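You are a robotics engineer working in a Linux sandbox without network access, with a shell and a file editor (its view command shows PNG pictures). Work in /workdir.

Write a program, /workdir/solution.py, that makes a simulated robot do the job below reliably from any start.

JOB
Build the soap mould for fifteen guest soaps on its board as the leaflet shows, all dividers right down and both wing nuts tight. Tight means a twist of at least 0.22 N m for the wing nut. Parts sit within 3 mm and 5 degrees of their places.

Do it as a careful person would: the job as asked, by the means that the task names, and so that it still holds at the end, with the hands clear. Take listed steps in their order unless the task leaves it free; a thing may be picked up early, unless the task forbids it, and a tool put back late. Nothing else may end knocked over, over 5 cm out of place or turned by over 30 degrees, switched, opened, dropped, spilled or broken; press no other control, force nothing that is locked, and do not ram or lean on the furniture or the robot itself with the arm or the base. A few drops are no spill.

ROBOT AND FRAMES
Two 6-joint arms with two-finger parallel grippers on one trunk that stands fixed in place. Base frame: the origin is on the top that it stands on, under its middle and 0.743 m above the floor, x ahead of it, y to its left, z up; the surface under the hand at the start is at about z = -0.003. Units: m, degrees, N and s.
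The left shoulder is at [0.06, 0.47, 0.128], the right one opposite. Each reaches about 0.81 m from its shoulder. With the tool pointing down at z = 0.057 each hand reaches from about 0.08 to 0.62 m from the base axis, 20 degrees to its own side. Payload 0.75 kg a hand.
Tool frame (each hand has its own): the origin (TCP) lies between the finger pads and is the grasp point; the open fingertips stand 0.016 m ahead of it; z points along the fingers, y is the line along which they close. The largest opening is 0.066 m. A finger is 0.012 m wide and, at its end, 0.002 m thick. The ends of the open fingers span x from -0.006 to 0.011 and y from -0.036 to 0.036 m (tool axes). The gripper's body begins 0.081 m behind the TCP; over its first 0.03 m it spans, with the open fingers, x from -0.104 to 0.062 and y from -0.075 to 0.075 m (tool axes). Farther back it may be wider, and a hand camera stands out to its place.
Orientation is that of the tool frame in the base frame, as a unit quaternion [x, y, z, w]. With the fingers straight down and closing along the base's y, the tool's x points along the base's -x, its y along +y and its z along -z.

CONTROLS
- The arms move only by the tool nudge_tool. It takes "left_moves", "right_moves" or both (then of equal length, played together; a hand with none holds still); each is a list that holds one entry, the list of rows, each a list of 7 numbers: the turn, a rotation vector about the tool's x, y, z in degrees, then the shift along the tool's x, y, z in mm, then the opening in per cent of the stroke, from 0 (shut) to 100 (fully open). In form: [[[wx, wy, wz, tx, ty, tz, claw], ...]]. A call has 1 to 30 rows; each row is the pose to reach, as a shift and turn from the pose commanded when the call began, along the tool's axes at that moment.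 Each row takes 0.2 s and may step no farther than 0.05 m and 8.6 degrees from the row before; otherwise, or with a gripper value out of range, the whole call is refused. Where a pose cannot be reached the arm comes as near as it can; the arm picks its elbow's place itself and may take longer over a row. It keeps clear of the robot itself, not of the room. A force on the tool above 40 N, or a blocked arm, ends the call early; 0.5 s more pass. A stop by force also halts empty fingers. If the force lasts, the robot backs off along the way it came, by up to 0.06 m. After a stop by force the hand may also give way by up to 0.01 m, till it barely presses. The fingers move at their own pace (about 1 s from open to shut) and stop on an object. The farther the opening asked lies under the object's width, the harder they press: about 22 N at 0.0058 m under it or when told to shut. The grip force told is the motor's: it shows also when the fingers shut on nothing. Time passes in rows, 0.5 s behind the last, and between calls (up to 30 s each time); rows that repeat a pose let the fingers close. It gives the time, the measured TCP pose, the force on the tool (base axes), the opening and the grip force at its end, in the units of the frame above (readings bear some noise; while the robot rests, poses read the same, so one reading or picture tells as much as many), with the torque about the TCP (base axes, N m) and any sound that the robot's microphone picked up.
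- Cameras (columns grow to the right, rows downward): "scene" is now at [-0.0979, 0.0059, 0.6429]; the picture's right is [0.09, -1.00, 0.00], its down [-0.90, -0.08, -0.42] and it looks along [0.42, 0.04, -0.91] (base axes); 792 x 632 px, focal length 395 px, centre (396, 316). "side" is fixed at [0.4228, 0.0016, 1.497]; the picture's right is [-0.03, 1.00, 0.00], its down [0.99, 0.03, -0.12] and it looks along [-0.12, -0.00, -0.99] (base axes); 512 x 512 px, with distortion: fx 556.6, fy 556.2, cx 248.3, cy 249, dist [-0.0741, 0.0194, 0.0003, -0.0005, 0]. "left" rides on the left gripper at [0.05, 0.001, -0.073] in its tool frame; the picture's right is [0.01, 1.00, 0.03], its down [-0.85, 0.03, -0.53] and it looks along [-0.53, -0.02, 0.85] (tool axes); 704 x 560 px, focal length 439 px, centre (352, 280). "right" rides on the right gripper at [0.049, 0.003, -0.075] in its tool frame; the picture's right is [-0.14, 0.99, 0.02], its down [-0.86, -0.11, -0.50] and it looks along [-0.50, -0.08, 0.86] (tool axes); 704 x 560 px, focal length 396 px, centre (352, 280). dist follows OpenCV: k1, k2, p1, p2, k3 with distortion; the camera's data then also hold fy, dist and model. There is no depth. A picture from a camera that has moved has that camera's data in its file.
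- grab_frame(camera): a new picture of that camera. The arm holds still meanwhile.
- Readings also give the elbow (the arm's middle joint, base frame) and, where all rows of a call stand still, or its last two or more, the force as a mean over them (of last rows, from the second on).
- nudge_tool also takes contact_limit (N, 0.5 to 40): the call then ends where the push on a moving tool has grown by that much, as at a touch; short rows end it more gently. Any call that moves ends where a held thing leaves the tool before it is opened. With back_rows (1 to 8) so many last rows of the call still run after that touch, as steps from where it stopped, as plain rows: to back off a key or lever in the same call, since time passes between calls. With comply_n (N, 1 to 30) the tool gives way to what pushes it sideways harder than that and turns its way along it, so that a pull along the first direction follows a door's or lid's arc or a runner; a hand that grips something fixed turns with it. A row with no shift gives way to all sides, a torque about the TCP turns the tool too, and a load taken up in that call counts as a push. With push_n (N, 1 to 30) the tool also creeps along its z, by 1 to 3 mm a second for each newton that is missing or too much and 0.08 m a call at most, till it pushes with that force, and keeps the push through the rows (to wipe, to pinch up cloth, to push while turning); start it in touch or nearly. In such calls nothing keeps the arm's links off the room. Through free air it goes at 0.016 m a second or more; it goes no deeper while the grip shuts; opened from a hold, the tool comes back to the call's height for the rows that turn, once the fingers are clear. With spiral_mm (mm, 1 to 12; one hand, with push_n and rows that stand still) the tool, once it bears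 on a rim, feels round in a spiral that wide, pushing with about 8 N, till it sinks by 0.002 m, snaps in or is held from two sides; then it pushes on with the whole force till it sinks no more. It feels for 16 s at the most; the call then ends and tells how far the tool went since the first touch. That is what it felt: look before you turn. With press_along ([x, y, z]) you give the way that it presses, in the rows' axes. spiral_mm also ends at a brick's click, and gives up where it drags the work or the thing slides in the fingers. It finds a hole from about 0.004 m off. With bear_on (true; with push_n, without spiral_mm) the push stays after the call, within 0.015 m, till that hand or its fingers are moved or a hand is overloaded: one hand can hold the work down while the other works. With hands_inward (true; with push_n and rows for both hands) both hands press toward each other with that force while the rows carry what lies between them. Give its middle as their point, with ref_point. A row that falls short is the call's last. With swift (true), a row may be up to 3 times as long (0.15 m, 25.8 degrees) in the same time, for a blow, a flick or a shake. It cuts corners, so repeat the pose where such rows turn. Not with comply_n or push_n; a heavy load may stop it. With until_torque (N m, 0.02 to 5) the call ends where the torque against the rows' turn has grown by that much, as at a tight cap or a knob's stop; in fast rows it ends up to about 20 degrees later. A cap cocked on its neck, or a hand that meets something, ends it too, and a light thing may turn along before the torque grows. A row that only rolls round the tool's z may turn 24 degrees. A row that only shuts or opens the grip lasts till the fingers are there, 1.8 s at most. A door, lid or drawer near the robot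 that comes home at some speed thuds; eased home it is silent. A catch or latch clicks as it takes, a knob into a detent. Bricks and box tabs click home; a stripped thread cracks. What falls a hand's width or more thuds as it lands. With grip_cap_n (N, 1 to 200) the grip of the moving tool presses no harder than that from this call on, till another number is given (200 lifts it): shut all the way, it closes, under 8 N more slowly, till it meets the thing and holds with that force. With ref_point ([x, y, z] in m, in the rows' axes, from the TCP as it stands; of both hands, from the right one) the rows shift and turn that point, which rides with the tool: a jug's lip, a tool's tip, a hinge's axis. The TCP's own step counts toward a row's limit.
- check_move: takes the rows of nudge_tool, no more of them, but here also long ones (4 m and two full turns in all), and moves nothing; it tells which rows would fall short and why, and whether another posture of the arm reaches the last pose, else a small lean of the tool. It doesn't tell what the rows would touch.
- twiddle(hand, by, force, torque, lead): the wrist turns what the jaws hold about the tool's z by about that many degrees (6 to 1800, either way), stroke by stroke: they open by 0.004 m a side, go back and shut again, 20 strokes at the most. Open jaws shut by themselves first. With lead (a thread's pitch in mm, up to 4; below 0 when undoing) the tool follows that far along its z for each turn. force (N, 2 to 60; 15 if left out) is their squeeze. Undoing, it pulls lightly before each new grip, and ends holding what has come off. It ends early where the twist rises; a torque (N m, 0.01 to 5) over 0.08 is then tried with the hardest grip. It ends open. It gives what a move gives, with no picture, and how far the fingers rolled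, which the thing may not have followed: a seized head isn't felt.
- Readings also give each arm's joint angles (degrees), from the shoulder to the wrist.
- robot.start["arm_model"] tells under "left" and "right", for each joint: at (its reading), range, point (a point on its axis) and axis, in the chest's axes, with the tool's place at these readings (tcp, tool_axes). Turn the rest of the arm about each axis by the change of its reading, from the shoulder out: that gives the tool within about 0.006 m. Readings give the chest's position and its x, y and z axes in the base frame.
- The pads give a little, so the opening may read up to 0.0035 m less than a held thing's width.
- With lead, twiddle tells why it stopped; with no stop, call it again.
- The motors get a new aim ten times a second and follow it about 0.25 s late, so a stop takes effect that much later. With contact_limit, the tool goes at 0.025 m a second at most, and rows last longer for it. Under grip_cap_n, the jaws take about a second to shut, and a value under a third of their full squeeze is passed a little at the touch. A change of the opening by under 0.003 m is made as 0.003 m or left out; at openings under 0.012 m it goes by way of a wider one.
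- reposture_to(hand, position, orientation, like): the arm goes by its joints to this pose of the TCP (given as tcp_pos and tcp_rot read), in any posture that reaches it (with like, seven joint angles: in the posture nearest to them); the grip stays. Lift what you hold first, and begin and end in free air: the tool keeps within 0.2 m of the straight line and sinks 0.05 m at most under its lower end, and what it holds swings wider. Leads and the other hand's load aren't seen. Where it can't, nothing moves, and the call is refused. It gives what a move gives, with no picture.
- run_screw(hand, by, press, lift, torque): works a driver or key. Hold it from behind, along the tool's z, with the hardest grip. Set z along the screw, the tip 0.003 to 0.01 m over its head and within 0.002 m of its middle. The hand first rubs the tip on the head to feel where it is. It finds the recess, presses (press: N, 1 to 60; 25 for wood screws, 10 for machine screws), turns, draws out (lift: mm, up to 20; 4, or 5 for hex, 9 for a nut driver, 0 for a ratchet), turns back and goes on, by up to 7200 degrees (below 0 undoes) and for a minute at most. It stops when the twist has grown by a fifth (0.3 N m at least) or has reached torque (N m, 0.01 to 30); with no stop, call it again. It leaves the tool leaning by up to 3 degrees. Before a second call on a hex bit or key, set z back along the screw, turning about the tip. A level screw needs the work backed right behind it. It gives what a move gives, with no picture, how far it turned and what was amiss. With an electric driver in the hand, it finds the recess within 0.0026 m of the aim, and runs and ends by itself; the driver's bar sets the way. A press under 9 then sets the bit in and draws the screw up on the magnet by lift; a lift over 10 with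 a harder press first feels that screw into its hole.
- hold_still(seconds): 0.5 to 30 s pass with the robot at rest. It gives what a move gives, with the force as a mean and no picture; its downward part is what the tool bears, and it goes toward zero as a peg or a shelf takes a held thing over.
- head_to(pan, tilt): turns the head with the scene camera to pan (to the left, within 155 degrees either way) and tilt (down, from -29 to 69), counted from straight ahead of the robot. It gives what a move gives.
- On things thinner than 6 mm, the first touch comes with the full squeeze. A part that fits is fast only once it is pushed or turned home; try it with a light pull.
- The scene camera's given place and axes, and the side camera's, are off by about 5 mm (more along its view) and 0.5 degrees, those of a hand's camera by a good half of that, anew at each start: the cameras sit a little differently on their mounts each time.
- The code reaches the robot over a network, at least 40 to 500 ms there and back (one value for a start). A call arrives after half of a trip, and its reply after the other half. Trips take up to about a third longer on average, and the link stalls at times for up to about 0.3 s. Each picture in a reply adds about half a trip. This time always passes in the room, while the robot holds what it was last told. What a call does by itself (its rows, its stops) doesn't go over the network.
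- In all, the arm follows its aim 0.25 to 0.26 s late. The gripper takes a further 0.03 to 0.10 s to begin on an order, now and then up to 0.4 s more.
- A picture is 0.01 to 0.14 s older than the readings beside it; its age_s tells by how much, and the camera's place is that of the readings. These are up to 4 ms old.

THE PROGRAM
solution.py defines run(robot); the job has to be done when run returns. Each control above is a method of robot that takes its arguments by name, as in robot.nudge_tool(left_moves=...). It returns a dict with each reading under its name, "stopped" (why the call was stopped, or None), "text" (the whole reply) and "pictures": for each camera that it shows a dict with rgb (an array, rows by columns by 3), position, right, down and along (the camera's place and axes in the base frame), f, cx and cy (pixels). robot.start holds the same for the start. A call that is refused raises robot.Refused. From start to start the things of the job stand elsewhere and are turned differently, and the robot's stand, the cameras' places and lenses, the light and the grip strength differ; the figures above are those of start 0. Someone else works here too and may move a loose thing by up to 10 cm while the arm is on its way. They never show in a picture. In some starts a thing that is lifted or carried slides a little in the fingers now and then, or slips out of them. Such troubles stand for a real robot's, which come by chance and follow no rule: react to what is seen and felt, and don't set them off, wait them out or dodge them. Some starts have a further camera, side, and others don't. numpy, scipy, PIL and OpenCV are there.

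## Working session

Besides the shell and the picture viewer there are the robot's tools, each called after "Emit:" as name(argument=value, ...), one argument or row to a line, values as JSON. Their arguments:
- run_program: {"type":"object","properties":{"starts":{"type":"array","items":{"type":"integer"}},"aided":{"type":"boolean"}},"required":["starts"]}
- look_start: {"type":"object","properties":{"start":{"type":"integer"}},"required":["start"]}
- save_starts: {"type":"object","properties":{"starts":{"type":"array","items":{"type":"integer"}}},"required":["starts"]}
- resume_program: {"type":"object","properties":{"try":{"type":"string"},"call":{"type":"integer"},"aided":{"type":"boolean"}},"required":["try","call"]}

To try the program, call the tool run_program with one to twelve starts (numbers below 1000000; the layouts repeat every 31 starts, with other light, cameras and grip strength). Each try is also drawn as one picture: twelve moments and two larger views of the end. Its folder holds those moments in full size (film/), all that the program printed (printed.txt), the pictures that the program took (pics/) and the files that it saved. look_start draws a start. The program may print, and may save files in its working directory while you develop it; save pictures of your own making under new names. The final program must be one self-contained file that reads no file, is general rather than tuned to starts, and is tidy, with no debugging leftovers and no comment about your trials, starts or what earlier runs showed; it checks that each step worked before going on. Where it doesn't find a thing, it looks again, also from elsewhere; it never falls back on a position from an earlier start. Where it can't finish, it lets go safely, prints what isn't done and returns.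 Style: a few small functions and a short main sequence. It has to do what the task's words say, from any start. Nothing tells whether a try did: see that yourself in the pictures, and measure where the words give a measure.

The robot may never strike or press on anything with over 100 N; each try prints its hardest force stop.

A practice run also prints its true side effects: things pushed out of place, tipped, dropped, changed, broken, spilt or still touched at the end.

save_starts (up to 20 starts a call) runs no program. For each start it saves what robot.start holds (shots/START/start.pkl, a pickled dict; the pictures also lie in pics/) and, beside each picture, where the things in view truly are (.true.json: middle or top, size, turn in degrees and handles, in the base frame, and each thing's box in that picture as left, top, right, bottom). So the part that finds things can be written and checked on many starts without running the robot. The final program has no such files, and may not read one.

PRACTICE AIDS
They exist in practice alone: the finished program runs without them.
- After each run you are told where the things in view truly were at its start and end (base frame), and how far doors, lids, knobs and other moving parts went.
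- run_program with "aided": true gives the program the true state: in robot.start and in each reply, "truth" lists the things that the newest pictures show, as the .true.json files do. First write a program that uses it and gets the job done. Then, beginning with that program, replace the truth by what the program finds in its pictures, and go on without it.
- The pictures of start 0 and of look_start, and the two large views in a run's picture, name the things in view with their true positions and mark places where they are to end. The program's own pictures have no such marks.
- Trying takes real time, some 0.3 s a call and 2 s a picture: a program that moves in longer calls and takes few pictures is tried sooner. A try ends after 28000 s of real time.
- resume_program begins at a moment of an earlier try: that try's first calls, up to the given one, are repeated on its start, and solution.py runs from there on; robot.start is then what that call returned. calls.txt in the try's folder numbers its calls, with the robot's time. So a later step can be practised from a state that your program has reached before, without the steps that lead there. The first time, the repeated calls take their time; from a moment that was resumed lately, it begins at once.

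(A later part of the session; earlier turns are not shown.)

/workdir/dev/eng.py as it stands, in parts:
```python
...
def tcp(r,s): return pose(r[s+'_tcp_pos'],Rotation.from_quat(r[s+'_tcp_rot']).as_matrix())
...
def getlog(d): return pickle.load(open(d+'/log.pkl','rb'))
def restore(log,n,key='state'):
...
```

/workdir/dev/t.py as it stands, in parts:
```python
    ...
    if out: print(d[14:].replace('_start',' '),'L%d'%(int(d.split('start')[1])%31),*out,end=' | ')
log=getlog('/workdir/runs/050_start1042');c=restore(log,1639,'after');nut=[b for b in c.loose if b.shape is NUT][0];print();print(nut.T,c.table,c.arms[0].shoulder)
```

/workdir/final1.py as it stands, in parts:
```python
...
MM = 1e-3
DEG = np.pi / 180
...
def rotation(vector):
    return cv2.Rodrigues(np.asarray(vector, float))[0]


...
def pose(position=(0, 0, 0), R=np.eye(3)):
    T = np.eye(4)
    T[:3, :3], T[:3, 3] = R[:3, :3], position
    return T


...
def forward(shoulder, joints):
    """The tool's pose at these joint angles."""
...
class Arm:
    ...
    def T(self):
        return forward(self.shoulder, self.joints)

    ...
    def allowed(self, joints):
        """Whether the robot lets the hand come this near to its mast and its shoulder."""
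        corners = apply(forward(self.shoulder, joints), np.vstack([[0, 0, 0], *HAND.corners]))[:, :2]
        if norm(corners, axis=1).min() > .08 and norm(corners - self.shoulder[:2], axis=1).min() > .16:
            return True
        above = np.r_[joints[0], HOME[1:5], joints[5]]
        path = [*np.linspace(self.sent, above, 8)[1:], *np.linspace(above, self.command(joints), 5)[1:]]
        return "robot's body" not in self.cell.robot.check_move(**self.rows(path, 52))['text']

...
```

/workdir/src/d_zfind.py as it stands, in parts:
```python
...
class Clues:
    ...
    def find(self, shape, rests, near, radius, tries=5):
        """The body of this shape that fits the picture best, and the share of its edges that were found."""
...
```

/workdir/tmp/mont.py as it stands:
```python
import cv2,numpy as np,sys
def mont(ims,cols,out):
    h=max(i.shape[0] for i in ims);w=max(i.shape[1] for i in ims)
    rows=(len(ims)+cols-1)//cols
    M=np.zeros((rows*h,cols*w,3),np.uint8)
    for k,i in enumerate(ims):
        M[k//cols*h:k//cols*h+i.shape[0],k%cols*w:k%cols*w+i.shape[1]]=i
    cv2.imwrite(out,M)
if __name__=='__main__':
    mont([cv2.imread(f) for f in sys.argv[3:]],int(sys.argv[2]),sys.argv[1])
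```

```bash
cd /workdir && grep -n "wing nut" -A0 runs/050_start1042/notes.txt | head -3; sed -n '/DONE clamp bar/,$p' runs/050_start1042/notes.txt | cut -c1-200; echo; sed -n '/DONE clamp bar/,$p' runs/050_start1011/notes.txt | cut -c1-200; cat dev/mr.py dev/eng.py dev/v.py dev/res.py
```

```text
37:953: PLAN wing nut [[left .00 90]] 14 [320.0 360.0 2.0]
--
39:965: PLAN wing nut [[left -.00 75]] 14 [360.0 400.0 -4.3]
856: DONE clamp bar
860: PLAN clamp bar [[left .00 0]] 14 
902: LEFT 14/5 3/2 0/13 .89 [-.91 .26]
903: DONE clamp bar
953: PLAN wing nut [[left .00 90]] 14 [320.0 360.0 2.0]
958: TROUBLE fetch 1 a pose was out of reach
965: PLAN wing nut [[left -.00 75]] 14 [360.0 400.0 -4.3]
990: PLAN wing nut [[left -.00 0]] 14 [160.0 80.0 -4.3]
1009: PLAN wing nut [[right .00 0]] 14 [278.8 -84.3 75.6]
1046: LEFT no -0/4 .93 [-.05 -.02]
1062: stroke 1 .08 12.5 [-1.4 -.62 8.1] 
1175: stroke 10 .06 11.7 [-1.7 -.66 6.0] 
1211: stroke 13 .05 12.2 [.76 -2.9 6.8] [.07 .17 .13 .22 .29 .37 .40]
1215: DONE wing nut
1269: PLAN wing nut [[left .00 90]] 14 [320.0 360.0 2.0]
1274: TROUBLE fetch 1 a pose was out of reach
1327: PLAN wing nut [[left .00 104]] 14 [320.0 360.0 2.0]
1331: TROUBLE fetch 2 a pose was out of reach
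1337: LETDOWN [183.2 407.5 2.6]
1339: find .97 [182.0 406.6 1.5] [-.18 .98 .00]
1341: best_fit .91 .76
1394: PLAN wing nut [[left .00 94]] 14 [320.0 360.0 2.0]
1402: STOPPED stopped in row 1 (left hand): the force on the tool passed its limit at 40 N (the readings are from after the stop); the commanded pose is now the measured one
1402: TROUBLE fetch 3 stopped in row 1 (left hand): the force on the tool passed its limit at 40 N (the readings
1409: best_fit .85 .77
1637: PLAN wing nut [[left .00 100]] 14 [360.0 400.0 2.0]
1641: STOPPED stopped in row 7 (left hand): the force on the tool passed its limit at 48 N (the readings are from after the stop); the commanded pose is now the measured one
1641: TROUBLE fetch 4 stopped in row 7 (left hand): the force on the tool passed its limit at 48 N (the readings
1648: best_fit .89 .77
1746: PLAN wing nut [[left .00 100]] 14 [320.0 360.0 2.0]
1748: best_fit .85 .74
1750: STOPPED stopped in row 7 (left hand): the force on the tool passed its limit at 54 N (the readings are from after the stop); the commanded pose is now the measured one
1750: TROUBLE fetch 5 stopped in row 7 (left hand): the force on the tool passed its limit at 54 N (the readings
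1755: LETDOWN [182.9 411.3 3.3]
1757: find 0 None None
1759: find .76 [556.0 -484.4 4.6] [.00 .00 1.0]
1762: best_fit .48 .62
1762: LETDOWN [556.0 -484.4 4.6]
1766: find 0 None None
1768: find .81 [555.7 -484.0 4.2] [.00 .00 1.0]
1771: best_fit .56 .61
1771: LETDOWN [555.7 -484.0 4.2]
1775: find 0 None None
1777: find .71 [325.7 -123.6 6.1] [.00 .00 1.0]
1779: find .70 [463.4 174.2 -.16] [-.64 .77 .00]
1781: find .63 [528.7 -413.4 6.5] [.00 .00 1.0]
1783: find .67 [518.1 -657.9 1.3] [-.59 .67 -.45]
1786: find .42 [501.8 -290.2 5.1] [.00 .00 1.0]
1788: find .44 [203.5 -367.6 5.5] [.00 .00 1.0]
1790: find .31 [147.3 -594.4 1.2] [.87 .17 -.45]
1793: find .41 [217.9 -277.5 5.9] [.00 .00 1.0]
1796: find .67 [371.4 -86.8 6.1] [.00 .00 1.0]
1798: find .37 [205.1 -350.8 6.1] [.00 .00 1.0]
1801: find .50 [32.7 -586.0 1.6] [-1.00 -.08 .00]
1804: find .49 [300.4 -167.3 5.9] [.00 .00 1.0]
1807: find .51 [204.6 -354.9 5.9] [.00 .00 1.0]
1809: find .69 [385.0 -7.6 6.8] [.00 .00 1.0]
1811: find .44 [233.9 -178.2 5.8] [.00 .00 1.0]
1814: find .49 [293.6 -128.8 1.3] [.12 .88 -.45]
1818: find .64 [38.4 47.9 6.1] [.00 .00 1.0]
1822: find .59 [395.1 58.0 6.4] [.00 .00 1.0]
1824: find .62 [395.5 184.5 6.4] [.00 .00 1.0]
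1826: find .60 [233.8 188.2 5.7] [.00 .00 1.0]
1828: find .59 [397.0 183.7 5.0] [.00 .00 1.0]
1831: find .61 [172.3 416.0 2.6] [.60 .80 .00]
1833: find .48 [200.4 410.9 1.1] [.99 -.12 .00]
1836: find 0 None None
1838: find .93 [185.2 409.8 .71] [-.20 .87 -.45]
1841: best_fit .87 .73
2043: PLAN wing nut [[left .00 100]] 14 [320.0 360.0 2.0]
2047: STOPPED stopped in row 8 (left hand): the force on the tool passed its limit at 60 N (the readings are from after the stop); the commanded pose is now the measured one
2047: TROUBLE fetch 6 stopped in row 8 (left hand): the force on the tool passed its limit at 60 N (the readings
2265: PLAN wing nut [[left .00 100]] 14 [360.0 400.0 2.0]
2269: STOPPED stopped in row 7 (left hand): the force on the tool passed its limit at 54 N (the readings are from after the stop); the commanded pose is now the measured one
2269: TROUBLE fetch 7 stopped in row 7 (left hand): the force on the tool passed its limit at 54 N (the readings
2276: best_fit .82 .76
2567: PLAN wing nut [[left .00 100]] 14 [360.0 400.0 2.0]
2569: best_fit .88 .75
2571: STOPPED stopped in row 7 (left hand): the force on the tool passed its limit at 55 N (the readings are from after the stop); the commanded pose is now the measured one
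2571: TROUBLE fetch 8 stopped in row 7 (left hand): the force on the tool passed its limit at 55 N (the readings
2576: LETDOWN [182.6 411.5 2.9]
2578: find 0 None None
2580: find .82 [335.8 -125.8 5.9] [.00 .00 1.0]
2582: best_fit .45 .78
2582: LETDOWN [335.8 -125.8 5.9]
2585: find 0 None None
2587: find .73 [326.1 -124.9 5.4] [.00 .00 1.0]
2589: find 0 None None
2591: find .66 [379.8 -61.8 6.1] [.00 .00 1.0]
2593: find .54 [340.0 -124.7 6.3] [.00 .00 1.0]
2596: find .38 [405.9 121.3 5.3] [.00 .00 1.0]
2600: find .55 [295.7 -141.8 6.5] [.00 .00 1.0]
2603: find .47 [534.0 -288.7 1.9] [-.04 1.00 .00]
2605: find .44 [207.9 -335.3 5.5] [.00 .00 1.0]
2607: find .56 [190.0 -71.3 5.7] [.00 .00 1.0]
2611: find .61 [15.6 66.1 5.7] [.00 .00 1.0]
2615: find .47 [205.1 -359.5 6.0] [.00 .00 1.0]
2619: find .70 [406.9 131.6 5.8] [.00 .00 1.0]
2621: find 0 None None
2625: find .52 [546.4 -481.2 6.6] [.00 .00 1.0]
2629: find .37 [212.7 -315.4 6.2] [.00 .00 1.0]
2633: find .64 [271.2 204.0 5.9] [.00 .00 1.0]
2636: find .32 [202.8 -358.0 5.9] [.00 .00 1.0]
2639: find .68 [413.7 157.6 5.9] [.00 .00 1.0]
2641: find .65 [365.7 191.4 5.9] [.00 .00 1.0]
2643: find .58 [256.7 205.8 5.8] [.00 .00 1.0]
2647: find .45 [482.4 -649.0 2.4] [-.60 .80 .00]
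2650: find .24 [166.9 -601.4 1.9] [.87 .49 .00]
2653: find .31 [92.5 -583.3 1.8] [.81 .37 -.45]
2657: find 0 None None
2660: find .91 [182.4 411.5 .30] [-.14 .88 -.45]
2662: best_fit .85 .77
2722: PLAN wing nut [[left .00 100]] 14 [320.0 360.0 2.0]
2724: best_fit .85 .74
2726: STOPPED stopped in row 7 (left hand): the force on the tool passed its limit at 55 N (the readings are from after the stop); the commanded pose is now the measured one
2726: TROUBLE fetch 9 stopped in row 7 (left hand): the force on the tool passed its limit at 55 N (the readings
2733: best_fit .89 .78
2796: PLAN wing nut [[left .00 100]] 14 [320.0 360.0 2.0]
2798: best_fit .84 .75
2800: STOPPED stopped in row 7 (left hand): the force on the tool passed its limit at 58 N (the readings are from after the stop); the commanded pose is now the measured one
2800: TROUBLE fetch 10 stopped in row 7 (left hand): the force on the tool passed its limit at 58 N (the readings
2805: wall 3323 cpu 445 clock 3385.5

887: DONE clamp bar
891: PLAN clamp bar [[left .00 0]] 14 
943: LEFT 12/1 1/10 1/15[-.07 -.41] .96 [.04 -.26]
944: DONE clamp bar
948: best_fit .88 .74
1015: PLAN wing nut [[left .00 90]] 14 [280.0 280.0 -9.3]
1018: best_fit .89 .74
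1020: TROUBLE fetch 1 a pose was out of reach
1027: PLAN wing nut [[left -.00 75]] 14 [360.0 400.0 -15.6]
1058: PLAN wing nut [[left .00 0]] 14 [160.0 80.0 -15.6]
1076: PLAN wing nut [[right .00 0]] 14 [280.9 -97.2 64.4]
1114: LEFT -1/13 .93 [.01 .09]
1131: stroke 1 .06 12.6 [-2.2 .28 8.1] 
1242: stroke 10 .07 11.8 [-3.2 .13 5.3] 
1277: stroke 13 .07 12.5 [.80 -2.0 5.9] [.07 .16 .16 .22 .34 .36 .40]
1281: DONE wing nut
1285: best_fit .88 .74
1335: PLAN wing nut [[left .00 90]] 14 [320.0 360.0 -9.3]
1338: best_fit .89 .74
1340: TROUBLE fetch 1 a pose was out of reach
1348: best_fit .79 .78
1436: PLAN wing nut [[left .00 90]] 14 [320.0 360.0 -9.3]
1440: TROUBLE fetch 2 a pose was out of reach
1446: LETDOWN [182.7 392.5 -8.8]
1448: find .95 [183.4 393.0 -10.1] [-.20 .98 .00]
1450: best_fit .81 .75
1708: PLAN wing nut [[left .00 104]] 14 [320.0 320.0 -9.3]
1710: best_fit .86 .76
1712: TROUBLE fetch 3 a pose was out of reach
1838: PLAN wing nut [[left .00 104]] 14 [320.0 360.0 -9.3]
1840: best_fit .83 .74
1842: TROUBLE fetch 4 a pose was out of reach
1849: best_fit .82 .78
2219: PLAN wing nut [[left .00 94]] 14 [320.0 360.0 -9.3]
2221: best_fit .85 .76
2239: PLAN wing nut [[left -.00 75]] 14 [360.0 360.0 -15.6]
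2257: PLAN wing nut [[left .00 0]] 14 [322.2 153.4 64.4]
2292: LEFT 0/9 .92 [-.05 .18]
2310: stroke 1 .00 12.6 [.64 .92 8.1] 
2428: stroke 10 .04 11.8 [.66 .62 6.2] 
2463: stroke 13 .05 12.6 [-.99 1.7 5.5] [.00 .19 .22 .38 .37]
2467: DONE wing nut
2469: wall 3221 cpu 305 clock 3148.2
def main(robot):
    cell = resume(robot)
    for place in PLACES[len(cell.mould) - 1:][:COUNT]:
        insist(cell, 10, fetch, cell, place)
        if place.shape is NUT:
            insist(cell, 4, tighten, cell, place)
        cell.setbacks = 0
        cell.picture('scene'); note('DONE', place.name)
import sys,glob,pickle,json,time,os
sys.path.insert(0,'/workdir/tmp')
from mont import mont
if os.path.exists('/workdir/tmp/m.png'): os.remove('/workdir/tmp/m.png')
for f in sorted(glob.glob('/workdir/src/*.py')): exec(compile(open(f).read(),f,'exec'))
np.set_printoptions(precision=2,suppress=True,linewidth=200)
def load(run):
    log=pickle.load(open(run+'/log.pkl','rb'))
    files=[f for f in sorted(glob.glob(run+'/pics/*.png'),key=lambda f:int(f.split('/')[-1].split('_')[0])) if '/000_' not in f]
    V=[];last=log[0]['r'];i=0
    for n,e in enumerate(log[1:]):
        if 'clock' in e['r']: last=e['r']
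        for c,p in e['r']['pictures'].items():
            v=dict(p);v['cam']=c;v['file']=files[i];i+=1;assert c in v['file']
            v['last']=last;v['n']=n+1
            v['rgb']=cv2.imread(v['file'])[...,::-1];v['truth']=e['r'].get('truth');V.append(v)
    return log,V
def draw(view,bodies,others=(),crop=None,s=2,gam=1):
    e=Edges(view,bodies,others);e.search(3);_,b=e.match(np.zeros(len(e.points)),1.5)
    x0,y0,x1,y1=crop or (0,0,*view.rgb.shape[1::-1])
    im=cv2.resize((255*(view.rgb[y0:y1,x0:x1,::-1]/255)**gam).astype(np.uint8),None,fx=s,fy=s,interpolation=cv2.INTER_CUBIC)
    for p,k in zip(e.pixels,b):
        cv2.circle(im,tuple(np.round((((p-[x0,y0]+.5)*s-.5)*8)).astype(int).tolist()),8 if s>1.5 else 5,(0,255,0) if k>.2 else (0,0,255),-1,cv2.LINE_AA,3)
    return im
def sh(g): return np.r_[g[:3]/MM,g[3:]/DEG].round(2)
from scipy.spatial import cKDTree
def refine(make,par,items,reaches=(6,4,3,2,2),sig=1.,hide=None):
    """items: list of (view, [poses of the body], groups maker, others)"""
    names=list(par);p=np.array([par[k] for k in names],float);p0=p.copy()
    for reach in reaches:
        S=make(**dict(zip(names,p)));dS=[(make(**dict(zip(names,p+1e-4*e))).points-S.points)/1e-4 for e in np.eye(len(p))]
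        tree=cKDTree(S.points);rows=[]
        groups=[]
        for it in items: groups+=[g for g in it[3] if g not in groups]
        sets=[];Js=[]
        for view,mine,rest,_,others in items:
            for b in mine: b.shape=S
            e=Edges(view,mine+rest,others);e.search(reach)
            Jp=np.zeros((len(e.points),len(p)))
            for k,b in enumerate(mine):
                m=e.owner==k;idx=tree.query(apply(inv(b.T),e.points[m]))[1]
                for j,d in enumerate(dS): Jp[m,j]=((view.project(e.points[m]+1e-3*d[idx]@b.T[:3,:3].T)[0]-e.pixels[m])*e.across[m]).sum(1)/1e-3*sig
            sets.append(e);Js.append(np.c_[Jp,e.slopes(mine+rest,groups)])
        J=np.vstack(Js);worth=np.concatenate([e.worth for e in sets]);step=np.zeros(J.shape[1])
        tot=np.r_[(p-p0)/sig,np.concatenate([getattr(g,'tot',np.zeros(6)) for g in groups])]
        for width in np.geomspace(reach,.7,10):
            found,belief=np.hstack([e.match(s@step,width) for e,s in zip(sets,Js)])
            W=J.T*(belief*worth/max(.5,width/2)**2);H=W@J+np.eye(len(step));step=np.linalg.solve(H,W@found-tot)
        p+=step[:len(p)]*sig
        for g,s in zip(groups,step[len(p):].reshape(-1,6)): g.move(s);g.tot=getattr(g,'tot',0)+s
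    sd=np.sqrt(np.diag(inv(H)))*sig
    print(' '.join('%s=%.2f(%.2f)'%t for t in zip(names,p,sd)),'res',np.median(abs(found-J@step)[belief>.2]).round(2),'share',(belief>.2).mean().round(2))
    return dict(zip(names,p))
def tcp(r,s): return pose(r[s+'_tcp_pos'],Rotation.from_quat(r[s+'_tcp_rot']).as_matrix())
SH={'left':np.array([.06,.47,.128]),'right':np.array([.06,-.47,.128])}
def jr(r,s): return np.radians(r[s+'_joint angles'])[[0,1,3,4,5,6]]*([1]*6 if s=='right' else [-1,1,1,-1,1,-1])
def wire(view,bodies,gam=.6,col=(0,255,0)):
    im=(255*(view.rgb[...,::-1]/255)**gam).astype(np.uint8).copy()
    for b in bodies:
        p,f=view.project(apply(b.T,b.shape.points))
        for q in p[(f>.02)&view.shows(p)]: im[int(q[1]+.5),int(q[0]+.5)]=col
    return im
SP={'long wall':LONG_WALL,'end wall':END_WALL,'long divider':LONG_DIVIDER,'short divider':SHORT_DIVIDER,'clamp bar':BAR,'wing nut':NUT}
def scenes(start=False):
    for d in sorted(glob.glob('/workdir/runs/008*'))+['/workdir/runs/007_start0']:
        log=pickle.load(open(d+'/log.pkl','rb'));p=dict(log[4]['r']['pictures']['scene']);p['rgb']=cv2.imread(sorted(glob.glob(d+'/pics/*scene.png'))[-1])[...,::-1]
        yield d.split('start')[1],View(p,camera_pose(p)),log[4]['r']['truth'],log[6]['state']['mould'][0][1] if 'state' in log[6] else log[-1]['end']['mould'][0][1],[]
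    if start:
        B=pickle.load(open('/workdir/tmp/boards2.pkl','rb'))
        for i in (1,5,6,7,10,11,14,15,17,18,19,20,22,23,24,25,27,29):
            r=pickle.load(open(f'/workdir/shots/{i}/start.pkl','rb'));p=r['pictures']['scene']
            yield 's%d'%i,View(p,camera_pose(p)),json.load(open(f'/workdir/shots/{i}/pics/000_scene.true.json'))['things'],B[i],[]
SHAPES={k:v for k,v in list(globals().items()) if isinstance(v,Shape)}
def name_of(b): return next(k for k,v in SHAPES.items() if v is b.shape)
class Fake:
    def __init__(s,r): s.start=r
def getlog(d): return pickle.load(open(d+'/log.pkl','rb'))
def restore(log,n,key='state'):
    c=Cell(Fake(log[0]['r']));st=log[n][key]
    c.reading=next(e['r'] for e in log[n::-1] if 'left_tcp_pos' in e['r'])
    c.table=st['table']
    for k in('mould','loose','fixtures'): setattr(c,k,[Body(SHAPES[a],T) for a,T in st[k]])
    c.board=c.mould[0] if c.mould else None
    for a,d in zip(c.arms,st['arms']):
        vars(a).update(d);a.load=None if d['load'] is None else c.loose[d['load']]
    return c
def getpic(d,log,n):
    files=[f for f in sorted(glob.glob(d+'/pics/*.png'),key=lambda f:int(f.split('/')[-1].split('_')[0])) if '/000_' not in f]
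    i=len(files)-sum(len(e['r']['pictures']) for e in log[n:]);(c,p),=log[n]['r']['pictures'].items();assert c in files[i]
    return dict(p,rgb=cv2.imread(files[i])[...,::-1],cam=c)
def note(*a): pass
"""v.py run n... : pictures at calls n with the model as known at the next picture (+) or then"""
from eng import *
if os.path.exists("/workdir/tmp/m.png"): os.remove("/workdir/tmp/m.png")
ims=[];S=float(os.environ.get('S',1))
for a in sys.argv[1:]:
    if '_' in a: d=glob.glob('/workdir/runs/%03d_start%s'%(int(a.split('_')[0]),a.split('_')[1]))[0];log=getlog(d);continue
    n=int(a.rstrip('+-'))
    while log[n]['name']!='grab_frame': n-=1
    p=getpic(d,log,n);c=restore(log,n,'after' if a[-1]=='+' else 'state')
    arm=next((x for x in c.arms if x.side==p['cam']),None)
    v=View(p,arm.T@arm.mount if arm else camera_pose(p))
    im=p['rgb'][...,::-1].copy() if a[-1]=='-' else draw(v,c.mould+c.loose,c.hands(),s=1,gam=.8)
    cv2.putText(im,str(n),(5,20),0,.7,(0,255,255),2);ims.append(cv2.resize(im,None,fx=S,fy=S,interpolation=cv2.INTER_AREA))
mont(ims,min(len(ims),int(os.environ.get('C',2))),'/workdir/tmp/m.png')
"""res.py run_start n : writes dev/state.py for resuming after call n (a grab_frame)"""
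import sys,glob,pickle,base64,zlib
a=sys.argv[1];n=int(sys.argv[2])
d=glob.glob('/workdir/runs/%03d_start%s'%(int(a.split('_')[0]),a.split('_')[1]))[0];log=pickle.load(open(d+'/log.pkl','rb'))
last=next(e['r'] for e in log[n::-1] if 'left_tcp_pos' in e['r'])
st=log[n].get('after' if len(sys.argv)>3 else 'state')
open('/workdir/dev/state.py','w').write('STATE = %r\n'%base64.b64encode(zlib.compress(pickle.dumps((log[0]['r'],last,st,n)))))
```

```bash
cd /workdir && ls runs | awk -F_start '{ if ($2 % 31 == 19) print $0 }'; ls shots | head -80 | tr '\n' ' '; cat dev/nf.py | head -40; cat dev/np.py | head -60
```

```text
036_start50
049_start1011
050_start1011
050_start1042
0 1 10 11 12 13 14 15 16 17 18 19 2 20 21 22 23 24 25 26 27 28 29 3 30 4 5 6 7 8 9 from eng import *
ims=[]
for a in sys.argv[1:]:
    if '_' in a: d=glob.glob('/workdir/runs/%03d_start%s'%(int(a.split('_')[0]),a.split('_')[1]))[0];log=getlog(d);continue
    m=int(a);c=restore(log,m);p=getpic(d,log,m);arm=c.arms[p['cam']=='right'];v=View(p,arm.T@arm.mount)
    nut=min((b for b in c.loose if b.shape is NUT),key=lambda b:norm(b.middle-arm.T[:3,3]));T0=nut.T
    relocate(arm,v,nut);s,T=best_fit.dbg;print(m,round(s,2),sh(gap(T0,T)),T[2,:3])
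    x,y=v.project(T[None,:3,3])[0][0].astype(int)
    ims.append(draw(v,[Body(NUT,T)],c.things(nut),crop=(x-70,y-60,x+70,y+80),s=float(os.environ.get("S",2.5))))
mont(ims,len(ims),'/workdir/tmp/m.png')
"""np.py runs: nut pinches"""
from eng import *
L=[]
for a in sys.argv[1:]:
    d=glob.glob('/workdir/runs/%03d_start%s'%(int(a.split('_')[0]),a.split('_')[1]))[0];log=getlog(d)
    for n in range(5,len(log)-3):
        e=log[n]
        if e['name']!='nudge_tool': continue
        s=next(iter(e['kw']))[:-6];p=next(x for x in log[n-1::-1] if 'left_opening' in x['r'])
        if e['kw'][s+'_moves'][0][-1][6]>0 or p['r'][s+'_opening']<.045: continue
        m=max(k for k in range(n) if 'after' in log[k]);c=restore(log,m,'after');arm=c.arms[s=='right'];r0=c.reading;c.reading=e['r']
        nut=min(c.loose,key=lambda b:norm(b.middle-arm.T[:3,3]),default=None)
        if not nut or nut.shape is not NUT or arm.T[2,3]>.05 or nut.T[2,2]>.9: continue
        T=arm.T;o=arm.opening;f=arm.read('force')[2];c.reading=r0
        relocate(arm,View(getpic(d,log,m),arm.T@arm.mount),Body(NUT,nut.T));N=best_fit.dbg[1]
        w=apply(inv(T)@nut.T,np.array([0,0,15*MM]))/MM;u=T[:3,:3].T@nut.T[:3,2]
        L.append((round(np.arctan2(u[0],-u[2])/DEG),round(np.arccos(abs(T[:3,1]@nut.T[:3,0]))/DEG),round(np.arccos(nut.T[2,2])/DEG),abs(round(np.arcsin(N[2,0])/DEG)),round(o,1),int(log[n+1]['r'].get(s+'_opening',1)>.003),round(w[0]),round(w[2]),a[3:]+':%d'%n))
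print('; '.join(' '.join(map(str,x)) for x in sorted(L)))
```

```bash
cd /workdir/dev && cat > q1.py <<'E'
from eng import *
for a,rng in (('050_start1042',[(953,960),(1269,1275),(1327,1332),(1394,1403)]),('050_start1011',[(1335,1341),(1708,1713),(2219,2227)])):
    log=getlog('/workdir/runs/'+a)
    for lo,hi in rng:
        for n in range(lo,hi):
            e=log[n]
            if e['name']=='nudge_tool':
                r=e['r'];T=tcp(r,'left')
                t=r['text'];i=t.find('out of reach')
                print(n,T[:3,3]/MM,'z',T[:3,2],'y',T[:3,1],'x',T[:3,0],round(r['left_opening']/MM,1),r['left_force'],t[max(0,i-60):i+200].replace('\n',' ') if i>=0 else '')
        print()
E
python3 q1.py; S=.7 C=3 python3 v.py 50_1042 1271+ 1396+ 1639+; sed -n '/DONE clamp bar/,$p' ../runs/036_start50/notes.txt | cut -c1-150 | head -30
```

```text
954 [204.3 409.9  61.6] z [-0.27 -0.04 -0.96] y [-0.21  0.98  0.02] x [-0.94 -0.21  0.28] 65.9 [0.2, -0.6, 6.1] 
955 [204.2 409.9  61.3] z [-0.28 -0.04 -0.96] y [-0.21  0.98  0.02] x [-0.94 -0.21  0.28] 65.9 [-0.7, -0.5, 6.6] 
957 [196.1 405.6  38.4] z [-0.28 -0.04 -0.96] y [-0.22  0.98  0.03] x [-0.94 -0.22  0.28] 51.8 [1.2, 1.5, 7.5] 
958 [193.8 404.7  31. ] z [-0.28 -0.04 -0.96] y [-0.22  0.97  0.03] x [-0.93 -0.22  0.28] 51.8 [0.6, 1.2, 8.3] .8, 60.5, 25.1] left_elbow: [0.046, 0.474, 0.434] left hand out of reach, approached as far as the arm can: row 4 (row 4: the arm would meet the robot's body; short by 0.006 m and 0.0 degrees) right_tcp_pos: [0.3055, -0.4662, 0.3103] right_tcp_rot: [-0.016, 1.
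959 [193.7 404.4  30.9] z [-0.28 -0.04 -0.96] y [-0.22  0.97  0.03] x [-0.93 -0.22  0.28] 61.9 [-1.3, 1.7, 2.2] 

1270 [204.6 411.4  58.8] z [-0.28 -0.04 -0.96] y [-0.2   0.98  0.02] x [-0.94 -0.2   0.28] 65.9 [-2.6, 0.7, 5.5] 
1271 [204.4 411.4  58.3] z [-0.28 -0.04 -0.96] y [-0.2   0.98  0.02] x [-0.94 -0.2   0.28] 65.9 [-3.4, -1.1, 3.2] 
1273 [196.5 405.3  37.8] z [-0.28 -0.04 -0.96] y [-0.21  0.98  0.02] x [-0.94 -0.21  0.28] 52.0 [1.1, 1.5, 6.9] 
1274 [192.9 404.3  27.1] z [-0.28 -0.04 -0.96] y [-0.21  0.98  0.02] x [-0.94 -0.21  0.28] 52.0 [1.4, 2.1, 7.5] 8, 59.3, 24.6] left_elbow: [0.0491, 0.474, 0.434] left hand out of reach, approached as far as the arm can: row 4 (row 4: the arm would meet the robot's body; short by 0.003 m and 0.0 degrees) right_tcp_pos: [0.3048, -0.4669, 0.3088] right_tcp_rot: [-0.018, 1.

1328 [195.1 386.7  59.9] z [-0.14  0.26 -0.95] y [ 0.89  0.46 -0.  ] x [-0.44  0.85  0.3 ] 65.9 [9.0, -6.9, -0.9] 
1330 [192.2 393.6  38.9] z [-0.13  0.26 -0.96] y [ 0.89  0.45 -0.  ] x [-0.43  0.85  0.3 ] 52.0 [-1.1, -1.9, 6.6] 
1331 [190.6 396.8  25.8] z [-0.13  0.26 -0.96] y [ 0.89  0.45 -0.  ] x [-0.43  0.85  0.3 ] 52.0 [0.5, -1.2, 7.2]  59.7, -19.7] left_elbow: [0.0561, 0.473, 0.4339] left hand out of reach, approached as far as the arm can: row 6 (row 6: the arm would meet the robot's body; short by 0.005 m and 0.0 degrees) right_tcp_pos: [0.304, -0.469, 0.3083] right_tcp_rot: [-0.003, 1.0,

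1395 [200.  403.6  57. ] z [-0.29  0.03 -0.96] y [0.03 1.   0.02] x [-0.96  0.02  0.29] 65.9 [10.9, -3.7, -1.1] 
1397 [196.  402.7  37.3] z [-0.29  0.03 -0.96] y [0.04 1.   0.02] x [-0.96  0.03  0.29] 52.0 [2.1, -1.4, 5.8] 
1398 [191.3 403.   16.2] z [-0.28  0.02 -0.96] y [0.04 1.   0.01] x [-0.96  0.03  0.28] 52.0 [1.7, 0.6, 7.6] 
1399 [190.4 403.2  14.3] z [-0.28  0.03 -0.96] y [0.04 1.   0.02] x [-0.96  0.03  0.28] 52.0 [1.8, 0.5, 4.6] 
1400 [190.  403.1  12.6] z [-0.29  0.03 -0.96] y [0.04 1.   0.01] x [-0.96  0.03  0.29] 52.0 [2.2, -2.8, 8.3] 
1401 [190.1 403.1  12.5] z [-0.29  0.03 -0.96] y [0.04 1.   0.02] x [-0.96  0.03  0.29] 52.0 [2.4, 0.2, 16.1] 
1402 [190.1 401.3  12.5] z [-0.28  0.02 -0.96] y [0.03 1.   0.01] x [-0.96  0.03  0.29] 37.9 [-1.7, -1.0, 2.7] 

1336 [205.7 413.3  52.6] z [-0.27 -0.04 -0.96] y [-0.21  0.98  0.02] x [-0.94 -0.2   0.28] 65.6 [-1.4, 1.5, 5.0] 
1337 [205.8 413.3  52.2] z [-0.28 -0.04 -0.96] y [-0.21  0.98  0.02] x [-0.94 -0.2   0.28] 65.6 [-0.6, 2.2, 5.8] 
1339 [196.4 407.   33.6] z [-0.28 -0.04 -0.96] y [-0.21  0.98  0.03] x [-0.94 -0.21  0.28] 51.5 [1.7, 2.2, 7.1] 
1340 [192.7 406.3  21.3] z [-0.28 -0.04 -0.96] y [-0.22  0.98  0.03] x [-0.93 -0.21  0.28] 51.5 [1.4, 1.6, 7.2] 9, 58.0, 24.1] left_elbow: [0.0549, 0.472, 0.434] left hand out of reach, approached as far as the arm can: row 6 (row 6: the arm would meet the robot's body; short by 0.006 m and 0.0 degrees) right_tcp_pos: [0.3031, -0.4654, 0.3091] right_tcp_rot: [-0.016, 1.

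1709 [194.3 387.6  54.3] z [-0.14  0.27 -0.95] y [0.89 0.46 0.  ] x [-0.44  0.85  0.3 ] 65.6 [8.2, -6.9, -4.5] 
1711 [193.5 394.   36. ] z [-0.13  0.26 -0.96] y [0.89 0.45 0.  ] x [-0.43  0.85  0.3 ] 51.5 [-0.1, -2.3, 6.6] 
1712 [191.4 397.6  22.8] z [-0.13  0.26 -0.96] y [0.89 0.45 0.  ] x [-0.43  0.85  0.29] 51.5 [-0.6, -2.5, 6.5]  58.6, -19.5] left_elbow: [0.0579, 0.472, 0.4341] left hand out of reach, approached as far as the arm can: row 5 (row 5: the arm would meet the robot's body; short by 0.004 m and 0.0 degrees) right_tcp_pos: [0.3036, -0.4695, 0.3074] right_tcp_rot: [-0.001, 1.

2220 [200.8 405.8  51.6] z [-0.29  0.04 -0.96] y [0.06 1.   0.02] x [-0.96  0.05  0.29] 65.6 [9.6, -5.1, -1.4] 
2222 [197.5 403.3  34.6] z [-0.28  0.03 -0.96] y [0.04 1.   0.02] x [-0.96  0.03  0.29] 51.5 [2.2, 1.4, 6.6] 
2223 [191.5 403.4  13.8] z [-0.28  0.04 -0.96] y [0.05 1.   0.02] x [-0.96  0.04  0.28] 51.5 [1.2, 0.6, 6.8] 
2224 [190.1 402.9  11.2] z [-0.29  0.03 -0.96] y [0.05 1.   0.02] x [-0.96  0.04  0.29] 51.5 [0.6, -3.4, 5.3] 
2225 [190.7 402.8  10. ] z [-0.29  0.03 -0.96] y [0.04 1.   0.02] x [-0.96  0.04  0.29] 51.5 [0.5, -0.6, 8.2] 
2226 [189.6 403.2   8.5] z [-0.29  0.03 -0.96] y [0.04 1.   0.02] x [-0.96  0.04  0.29] 51.5 [0.5, 0.1, 7.5] 

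668: DONE clamp bar
672: PLAN clamp bar [[left .00 0]] 
712: LEFT 11/2 0/4 .90 [.79 -1.2]
713: DONE clamp bar
719: PLAN wing nut [[left .00 94]] [320.0 360.0 5.0]
737: PLAN wing nut [[left -.00 75]] [160.0 80.0 -1.3]
757: PLAN wing nut [[right .00 0]] [282.9 -91.7 78.6]
796: LEFT -0/15 .93 [.15 .18]
813: stroke 1 .04 12.4 [-1.4 -.87 8.2] 
927: stroke 10 .06 11.7 [-2.1 -1.3 3.7] 
964: stroke 13 .06 12.3 [1.2 -3.3 4.3] [.06 .11 .21 .22 .28 .36 .39]
968: DONE wing nut
971: PLAN wing nut [[left -.00 75]] [360.0 400.0 -1.3]
990: PLAN wing nut [[left .00 0]] [321.2 159.4 78.6]
992: best_fit .71
1025: LEFT -0/13 .92 [-.56 .06]
1041: stroke 1 .07 12.4 [-1.3 .79 7.5] 
1157: stroke 10 .07 11.6 [-.27 .87 5.2] 
1191: stroke 13 .06 11.7 [.11 .83 6.1] [-.01 .07 .24 .34 .38 .44]
1195: DONE wing nut
1197: wall 3071 cpu 237 clock 2574.3
```

View /workdir/tmp/m.png

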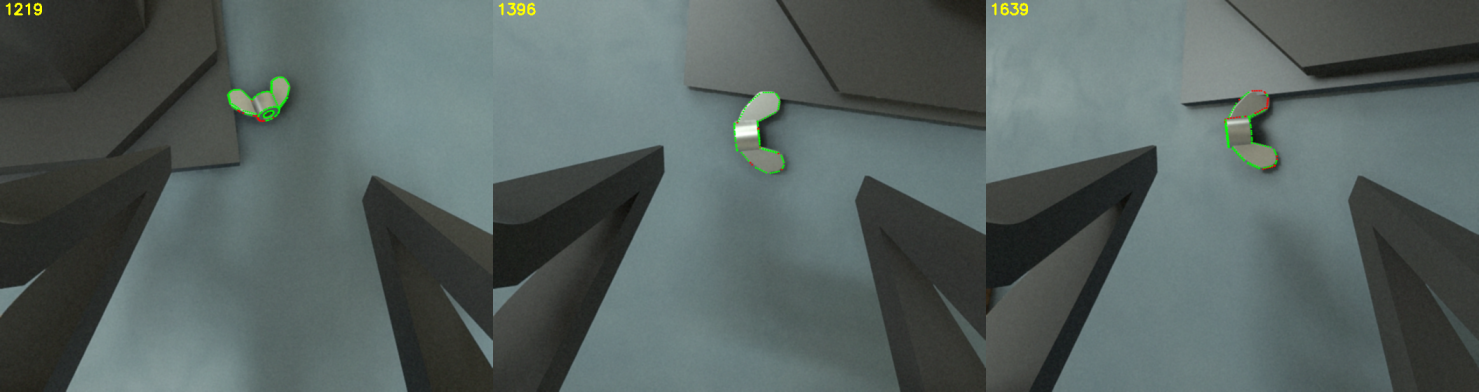

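```bash
cd /workdir/dev && cat > q2.py <<'E'
from eng import *
from collections import Counter
import re
log=getlog('/workdir/runs/050_start1042')
c=restore(log,1219,'after');arm=c.arms[0]
S=forward(arm.told_shoulder,arm.sent)
for n in range(1219,1270):
    e=log[n]
    if e['name']!='check_move': continue
    row=np.array(e['kw']['left_moves'][0][-1]);T=S@pose(row[3:6]*MM,rotation(row[:3]*DEG))
    t=e['r']['text'].replace('\n',' ')
    if norm(T[:2,3]-[.19,.4])<.03: print(n,(T[:3,3]/MM).round(),'z',T[:3,2],'y',T[:3,1],re.sub('the arm would meet the','',t)[:170])
E
python3 q2.py
```

```text
1220 [191. 397.  12.] z [ 0.2   0.64 -0.75] y [ 0.95 -0.31 -0.01] left hand would fall short: row 11 (row 11:  robot's body; short by 0.03 m and 5.0 degrees; no clear posture reaches the last pose from here)
1221 [192. 403.  16.] z [ 0.2   0.64 -0.75] y [-0.95  0.31  0.01] left hand would fall short: row 11 (row 11:  robot's body; short by 0.034 m and 7.0 degrees; no clear posture reaches the last pose from here)
1222 [190. 401.  13.] z [ 0.01  0.29 -0.96] y [ 1.   -0.05 -0.01] left hand would fall short: row 11 (row 11:  robot's body; short by 0.037 m and 3.0 degrees; no clear posture reaches the last pose from here)
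1223 [190. 409.  15.] z [ 0.01  0.29 -0.96] y [-1.    0.05  0.01] left hand would fall short: row 11 (row 11:  robot's body; short by 0.044 m and 3.0 degrees; no clear posture reaches the last pose from here)
1224 [193. 397.  12.] z [ 0.03  0.66 -0.75] y [ 1.   -0.05 -0.  ] left hand would fall short: row 11 (row 11:  robot's body; short by 0.013 m and 2.0 degrees; no clear posture reaches the last pose from here; it does with the tool turne
1225 [193. 403.  17.] z [ 0.03  0.66 -0.75] y [-1.    0.05  0.  ] left hand would fall short: row 11 (row 11:  robot's body; short by 0.019 m and 3.0 degrees; no clear posture reaches the last pose from here; it does with the tool turne
1226 [191. 402.  13.] z [-0.06  0.28 -0.96] y [ 0.98  0.21 -0.  ] left hand would fall short: row 11 (row 11:  robot's body; short by 0.027 m and 2.0 degrees; no clear posture reaches the last pose from here; it does with the tool turne
1227 [190. 409.  15.] z [-0.06  0.28 -0.96] y [-0.98 -0.21  0.  ] left hand would fall short: row 11 (row 11:  robot's body; short by 0.034 m and 2.0 degrees; no clear posture reaches the last pose from here)
1228 [194. 398.  12.] z [-0.14  0.65 -0.75] y [ 0.98  0.21 -0.  ] every row is in reach
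1229 [193. 403.  17.] z [-0.14  0.65 -0.75] y [-0.98 -0.21  0.  ] left hand would fall short: row 11 (row 11:  robot's body; short by 0.004 m and 1.0 degrees; no clear posture reaches the last pose from here; it does with the tool turne
1230 [193. 402.  13.] z [-0.13  0.25 -0.96] y [0.89 0.45 0.  ] left hand would fall short: row 11 (row 11:  robot's body; short by 0.008 m and 0.0 degrees; no clear posture reaches the last pose from here; it does with the tool turne
1231 [189. 409.  15.] z [-0.13  0.25 -0.96] y [-0.89 -0.45  0.  ] left hand would fall short: row 11 (row 11:  robot's body; short by 0.017 m and 1.0 degrees; no clear posture reaches the last pose from here; it does with the tool turne
1232 [196. 399.  12.] z [-0.3   0.59 -0.75] y [ 0.89  0.45 -0.  ] every row is in reach
1233 [193. 404.  17.] z [-0.3   0.59 -0.75] y [-0.89 -0.45  0.  ] every row is in reach
1234 [193. 403.  13.] z [-0.19  0.21 -0.96] y [0.74 0.67 0.  ] every row is in reach
1235 [197. 400.  12.] z [-0.44  0.49 -0.75] y [0.74 0.67 0.  ] every row is in reach
1236 [194. 404.  13.] z [-0.23  0.16 -0.96] y [0.55 0.84 0.01] every row is in reach
1237 [198. 402.  12.] z [-0.55  0.36 -0.75] y [0.55 0.84 0.  ] every row is in reach
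1238 [194. 405.  12.] z [-0.26  0.1  -0.96] y [0.31 0.95 0.01] every row is in reach
1239 [198. 404.  11.] z [-0.63  0.21 -0.75] y [0.31 0.95 0.  ] every row is in reach
1240 [194. 406.  12.] z [-0.28  0.03 -0.96] y [0.06 1.   0.01] every row is in reach
1241 [198. 406.  11.] z [-0.66  0.04 -0.75] y [0.06 1.   0.  ] every row is in reach
1242 [193. 408.  12.] z [-0.27 -0.04 -0.96] y [-0.2   0.98  0.02] every row is in reach
1243 [186. 406.  14.] z [-0.27 -0.04 -0.96] y [ 0.2  -0.98 -0.02] left hand would fall short: row 11 (row 11:  robot's body; short by 0.009 m and 0.0 degrees; no clear posture reaches the last pose from here; it does with the tool turne
1244 [197. 408.  11.] z [-0.65 -0.13 -0.75] y [-0.2   0.98  0.  ] every row is in reach
1245 [191. 407.  16.] z [-0.65 -0.13 -0.75] y [ 0.2  -0.98 -0.  ] every row is in reach
1246 [192. 409.  12.] z [-0.25 -0.11 -0.96] y [-0.45  0.89  0.02] left hand would fall short: row 11 (row 11:  robot's body; short by 0.022 m and 1.0 degrees; no clear posture reaches the last pose from here; it does with the tool turne
1247 [186. 405.  14.] z [-0.25 -0.11 -0.96] y [ 0.45 -0.89 -0.02] left hand would fall short: row 11 (row 11:  robot's body; short by 0.03 m and 2.0 degrees; no clear posture reaches the last pose from here)
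1248 [195. 410.  11.] z [-0.59 -0.29 -0.75] y [-0.45  0.89  0.  ] every row is in reach
1249 [190. 407.  15.] z [-0.59 -0.29 -0.75] y [ 0.45 -0.89 -0.  ] left hand would fall short: row 11 (row 11:  robot's body; short by 0.004 m and 1.0 degrees; no clear posture reaches the last pose from here; it does with the tool turne
1250 [191. 410.  12.] z [-0.21 -0.16 -0.96] y [-0.66  0.75  0.02] left hand would fall short: row 11 (row 11:  robot's body; short by 0.036 m and 2.0 degrees; no clear posture reaches the last pose from here)
1251 [185. 405.  13.] z [-0.21 -0.16 -0.96] y [ 0.66 -0.75 -0.02] left hand would fall short: row 11 (row 11:  robot's body; short by 0.043 m and 3.0 degrees; no clear posture reaches the last pose from here)
1252 [193. 411.  10.] z [-0.49 -0.43 -0.75] y [-0.66  0.75  0.  ] left hand would fall short: row 11 (row 11:  robot's body; short by 0.013 m and 2.0 degrees; no clear posture reaches the last pose from here; it does with the tool turne
1253 [188. 407.  15.] z [-0.49 -0.43 -0.75] y [ 0.66 -0.75 -0.  ] left hand would fall short: row 11 (row 11:  robot's body; short by 0.018 m and 3.0 degrees; no clear posture reaches the last pose from here; it does with the tool turne
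1254 [189. 410.  11.] z [-0.16 -0.21 -0.96] y [-0.83  0.55  0.02] left hand would fall short: row 11 (row 11:  robot's body; short by 0.046 m and 4.0 degrees; no clear posture reaches the last pose from here)
1255 [185. 404.  13.] z [-0.16 -0.21 -0.96] y [ 0.83 -0.55 -0.02] left hand would fall short: row 11 (row 11:  robot's body; short by 0.048 m and 3.0 degrees; no clear posture reaches the last pose from here)
1256 [190. 411.  10.] z [-0.37 -0.55 -0.75] y [-0.83  0.55  0.  ] left hand would fall short: row 11 (row 11:  robot's body; short by 0.029 m and 5.0 degrees; no clear posture reaches the last pose from here)
1257 [187. 406.  15.] z [-0.37 -0.55 -0.75] y [ 0.83 -0.55 -0.  ] left hand would fall short: row 11 (row 11:  robot's body; short by 0.035 m and 6.0 degrees; no clear posture reaches the last pose from here)
```

```bash
cd /workdir && grep -H "best_fit .* \.60$" runs/04*/notes.txt runs/050*/notes.txt | cut -c1-100 | head -30; cat runs/050_start1010/notes.txt | cut -c1-120 | head -40; cat runs/049_start1010/printed.txt | head -20; cat dev/pp.py; ls runs/049_start1010/pics | sed -n '/^6[0-9][0-9]_.*png/p;/^7[0-6][0-9]_.*png/p' | tr '\n' ' '
```

```text
runs/041_start0/notes.txt:110: best_fit .09 .60
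runs/041_start0/notes.txt:132: best_fit .10 .60
runs/041_start0/notes.txt:209: best_fit .30 .60
runs/041_start0/notes.txt:301: best_fit .02 .60
runs/041_start0/notes.txt:523: best_fit .24 .60
runs/041_start0/notes.txt:527: best_fit .07 .60
runs/041_start0/notes.txt:567: best_fit .25 .60
runs/041_start1/notes.txt:120: best_fit .04 .60
runs/041_start1/notes.txt:125: best_fit .28 .60
runs/041_start1/notes.txt:131: best_fit .40 .60
runs/041_start1/notes.txt:220: best_fit .30 .60
runs/041_start1/notes.txt:226: best_fit .42 .60
runs/041_start1/notes.txt:315: best_fit .25 .60
runs/041_start1/notes.txt:320: best_fit .30 .60
runs/041_start1/notes.txt:332: best_fit .34 .60
runs/041_start1/notes.txt:423: best_fit .26 .60
runs/041_start1/notes.txt:430: best_fit .30 .60
runs/041_start1/notes.txt:520: best_fit .29 .60
runs/041_start1/notes.txt:525: best_fit .27 .60
runs/041_start1/notes.txt:611: best_fit .42 .60
runs/041_start1/notes.txt:616: best_fit .26 .60
runs/041_start1/notes.txt:709: best_fit .29 .60
runs/041_start1/notes.txt:715: best_fit .40 .60
runs/041_start25/notes.txt:69: best_fit .13 .60
runs/041_start25/notes.txt:83: best_fit .12 .60
runs/041_start25/notes.txt:92: best_fit .47 .60
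runs/041_start25/notes.txt:99: best_fit .35 .60
runs/041_start25/notes.txt:150: best_fit .37 .60
runs/041_start25/notes.txt:236: best_fit .11 .60
runs/041_start25/notes.txt:409: best_fit .03 .60
68: ROOM [left [320.0 360.0 -3.1]]
90: PLAN long wall [[left .00 15]] 14 
131: LEFT no 1/1 -1/3[-.32 -.47] .97 [-.22 -.44]
132: DONE long wall
160: PLAN long wall [[left .00 0]] 14 
206: LEFT 7/4 -1/12 1.00 [-.58 -.65]
207: DONE long wall
210: PLAN end wall [[left -.02 15]] 14 
238: regrip [.91 .90] [.89 1.3 .37 -.03 -5.2 .29]
266: LEFT no no 27/-2 18/3 13/6 9/12 5/17 3/15 1/8[-.14 -.35] .97 [-.29 -.90]
267: DONE end wall
271: PLAN end wall [[right -.02 15]] 14 
310: LEFT 30/4 20/1 10/3 -0/12 .98 [-.42 -.37]
311: DONE end wall
330: PLAN long divider [[right .00 0]] 14 
375: LEFT no 31/7 21/6 10/6 0/10 .93 [-.05 .29]
376: DONE long divider
432: PLAN long divider [[right .00 0]] 14 
477: LEFT no 36/9 27/13 16/13 4/7 0/15 .90 [-.01 -.07]
478: DONE long divider
549: PLAN short divider [[right .00 0]] 14 
595: LEFT 44/2 32/8 23/12 10/6 -0/15 .95 [-.55 .04]
596: DONE short divider
658: PLAN short divider [[right .00 0]] 14 
707: LEFT 45/0 34/12 23/8 11/6 -0/8 .93 [-.26 .18]
708: DONE short divider
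761: PLAN short divider [[right .00 0]] 14 
816: LEFT 45/5 37/15 25/11 15/11 6/15 -0/20 .92 [-.35 .06]
817: DONE short divider
846: PLAN short divider [[right .00 0]] 14 
888: LEFT 37/5 29/7 18/7 8/7 -0/13 .94 [-.21 .06]
889: DONE short divider
892: PLAN clamp bar [[left -.02 30] [right .00 30]] 14 
906: regrip [.78 .79] [4.4 1.4 -8.6 .06 -6.4 -.06]
920: regrip [.51 .93] [-4.5 -1.4 5.3 .12 -7.0 -.15]
942: LEFT 11/5 1/5 .96 [-.54 -1.0]
943: DONE clamp bar
1007: PLAN clamp bar [[left .00 0]] 14 
1043: regrip [.58 .59 .70] [.79 .69 20.2 -.69 .95 .59]
1047: LEFT 15/-2 -18/4 .79 [-.73 1.1]
Trying again: no hand can bring the short divider to its place.
Trying again: no hand can bring the short divider to its place.
Trying again: the part is no longer where it was.
Trying again: no short divider is to be found.
Trying again: the part is no longer where it was.
Trying again: the part is no longer where it was.
Trying again: no short divider is to be found.
Trying again: the fingers did not close on the part.
Trying again: no short divider is to be found.
Trying again: the part is no longer where it was.
Given up: the fingers did not close on the part.
Not done: short divider, clamp bar, clamp bar, wing nut, wing nut
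"""pp.py run n... : plain pictures at or before calls n"""
import sys,glob,os,cv2
sys.path.insert(0,'/workdir/tmp')
from mont import mont
ims=[];S=float(os.environ.get('S',1))
for a in sys.argv[1:]:
    if '_' in a: F={int(os.path.basename(f).split('_')[0]):f for f in glob.glob('/workdir/runs/%03d_start%s/pics/*.png'%(int(a.split('_')[0]),a.split('_')[1]))};continue
    n=max(k for k in F if k<=int(a));im=cv2.resize(cv2.imread(F[n]),(704,560));cv2.putText(im,os.path.basename(F[n]),(5,25),0,.9,(0,255,255),2);ims.append(cv2.resize(im,None,fx=S,fy=S,interpolation=cv2.INTER_AREA))
mont(ims,min(len(ims),int(os.environ.get('C',2))),'/workdir/tmp/m.png')
601_left.png 602_right.png 611_left.png 612_right.png 614_left.png 615_right.png 617_left.png 618_right.png 620_left.png 621_right.png 623_left.png 624_right.png 626_left.png 627_right.png 631_left.png 636_right.png 698_right.png 711_left.png 712_right.png 720_left.png 721_right.png 726_left.png 727_right.png 729_left.png 730_right.png 732_left.png 733_right.png 735_left.png 736_right.png 738_left.png 739_right.png 741_left.png 742_right.png 747_left.png 752_right.png 755_scene.png 757_right.png 768_right.png 
```

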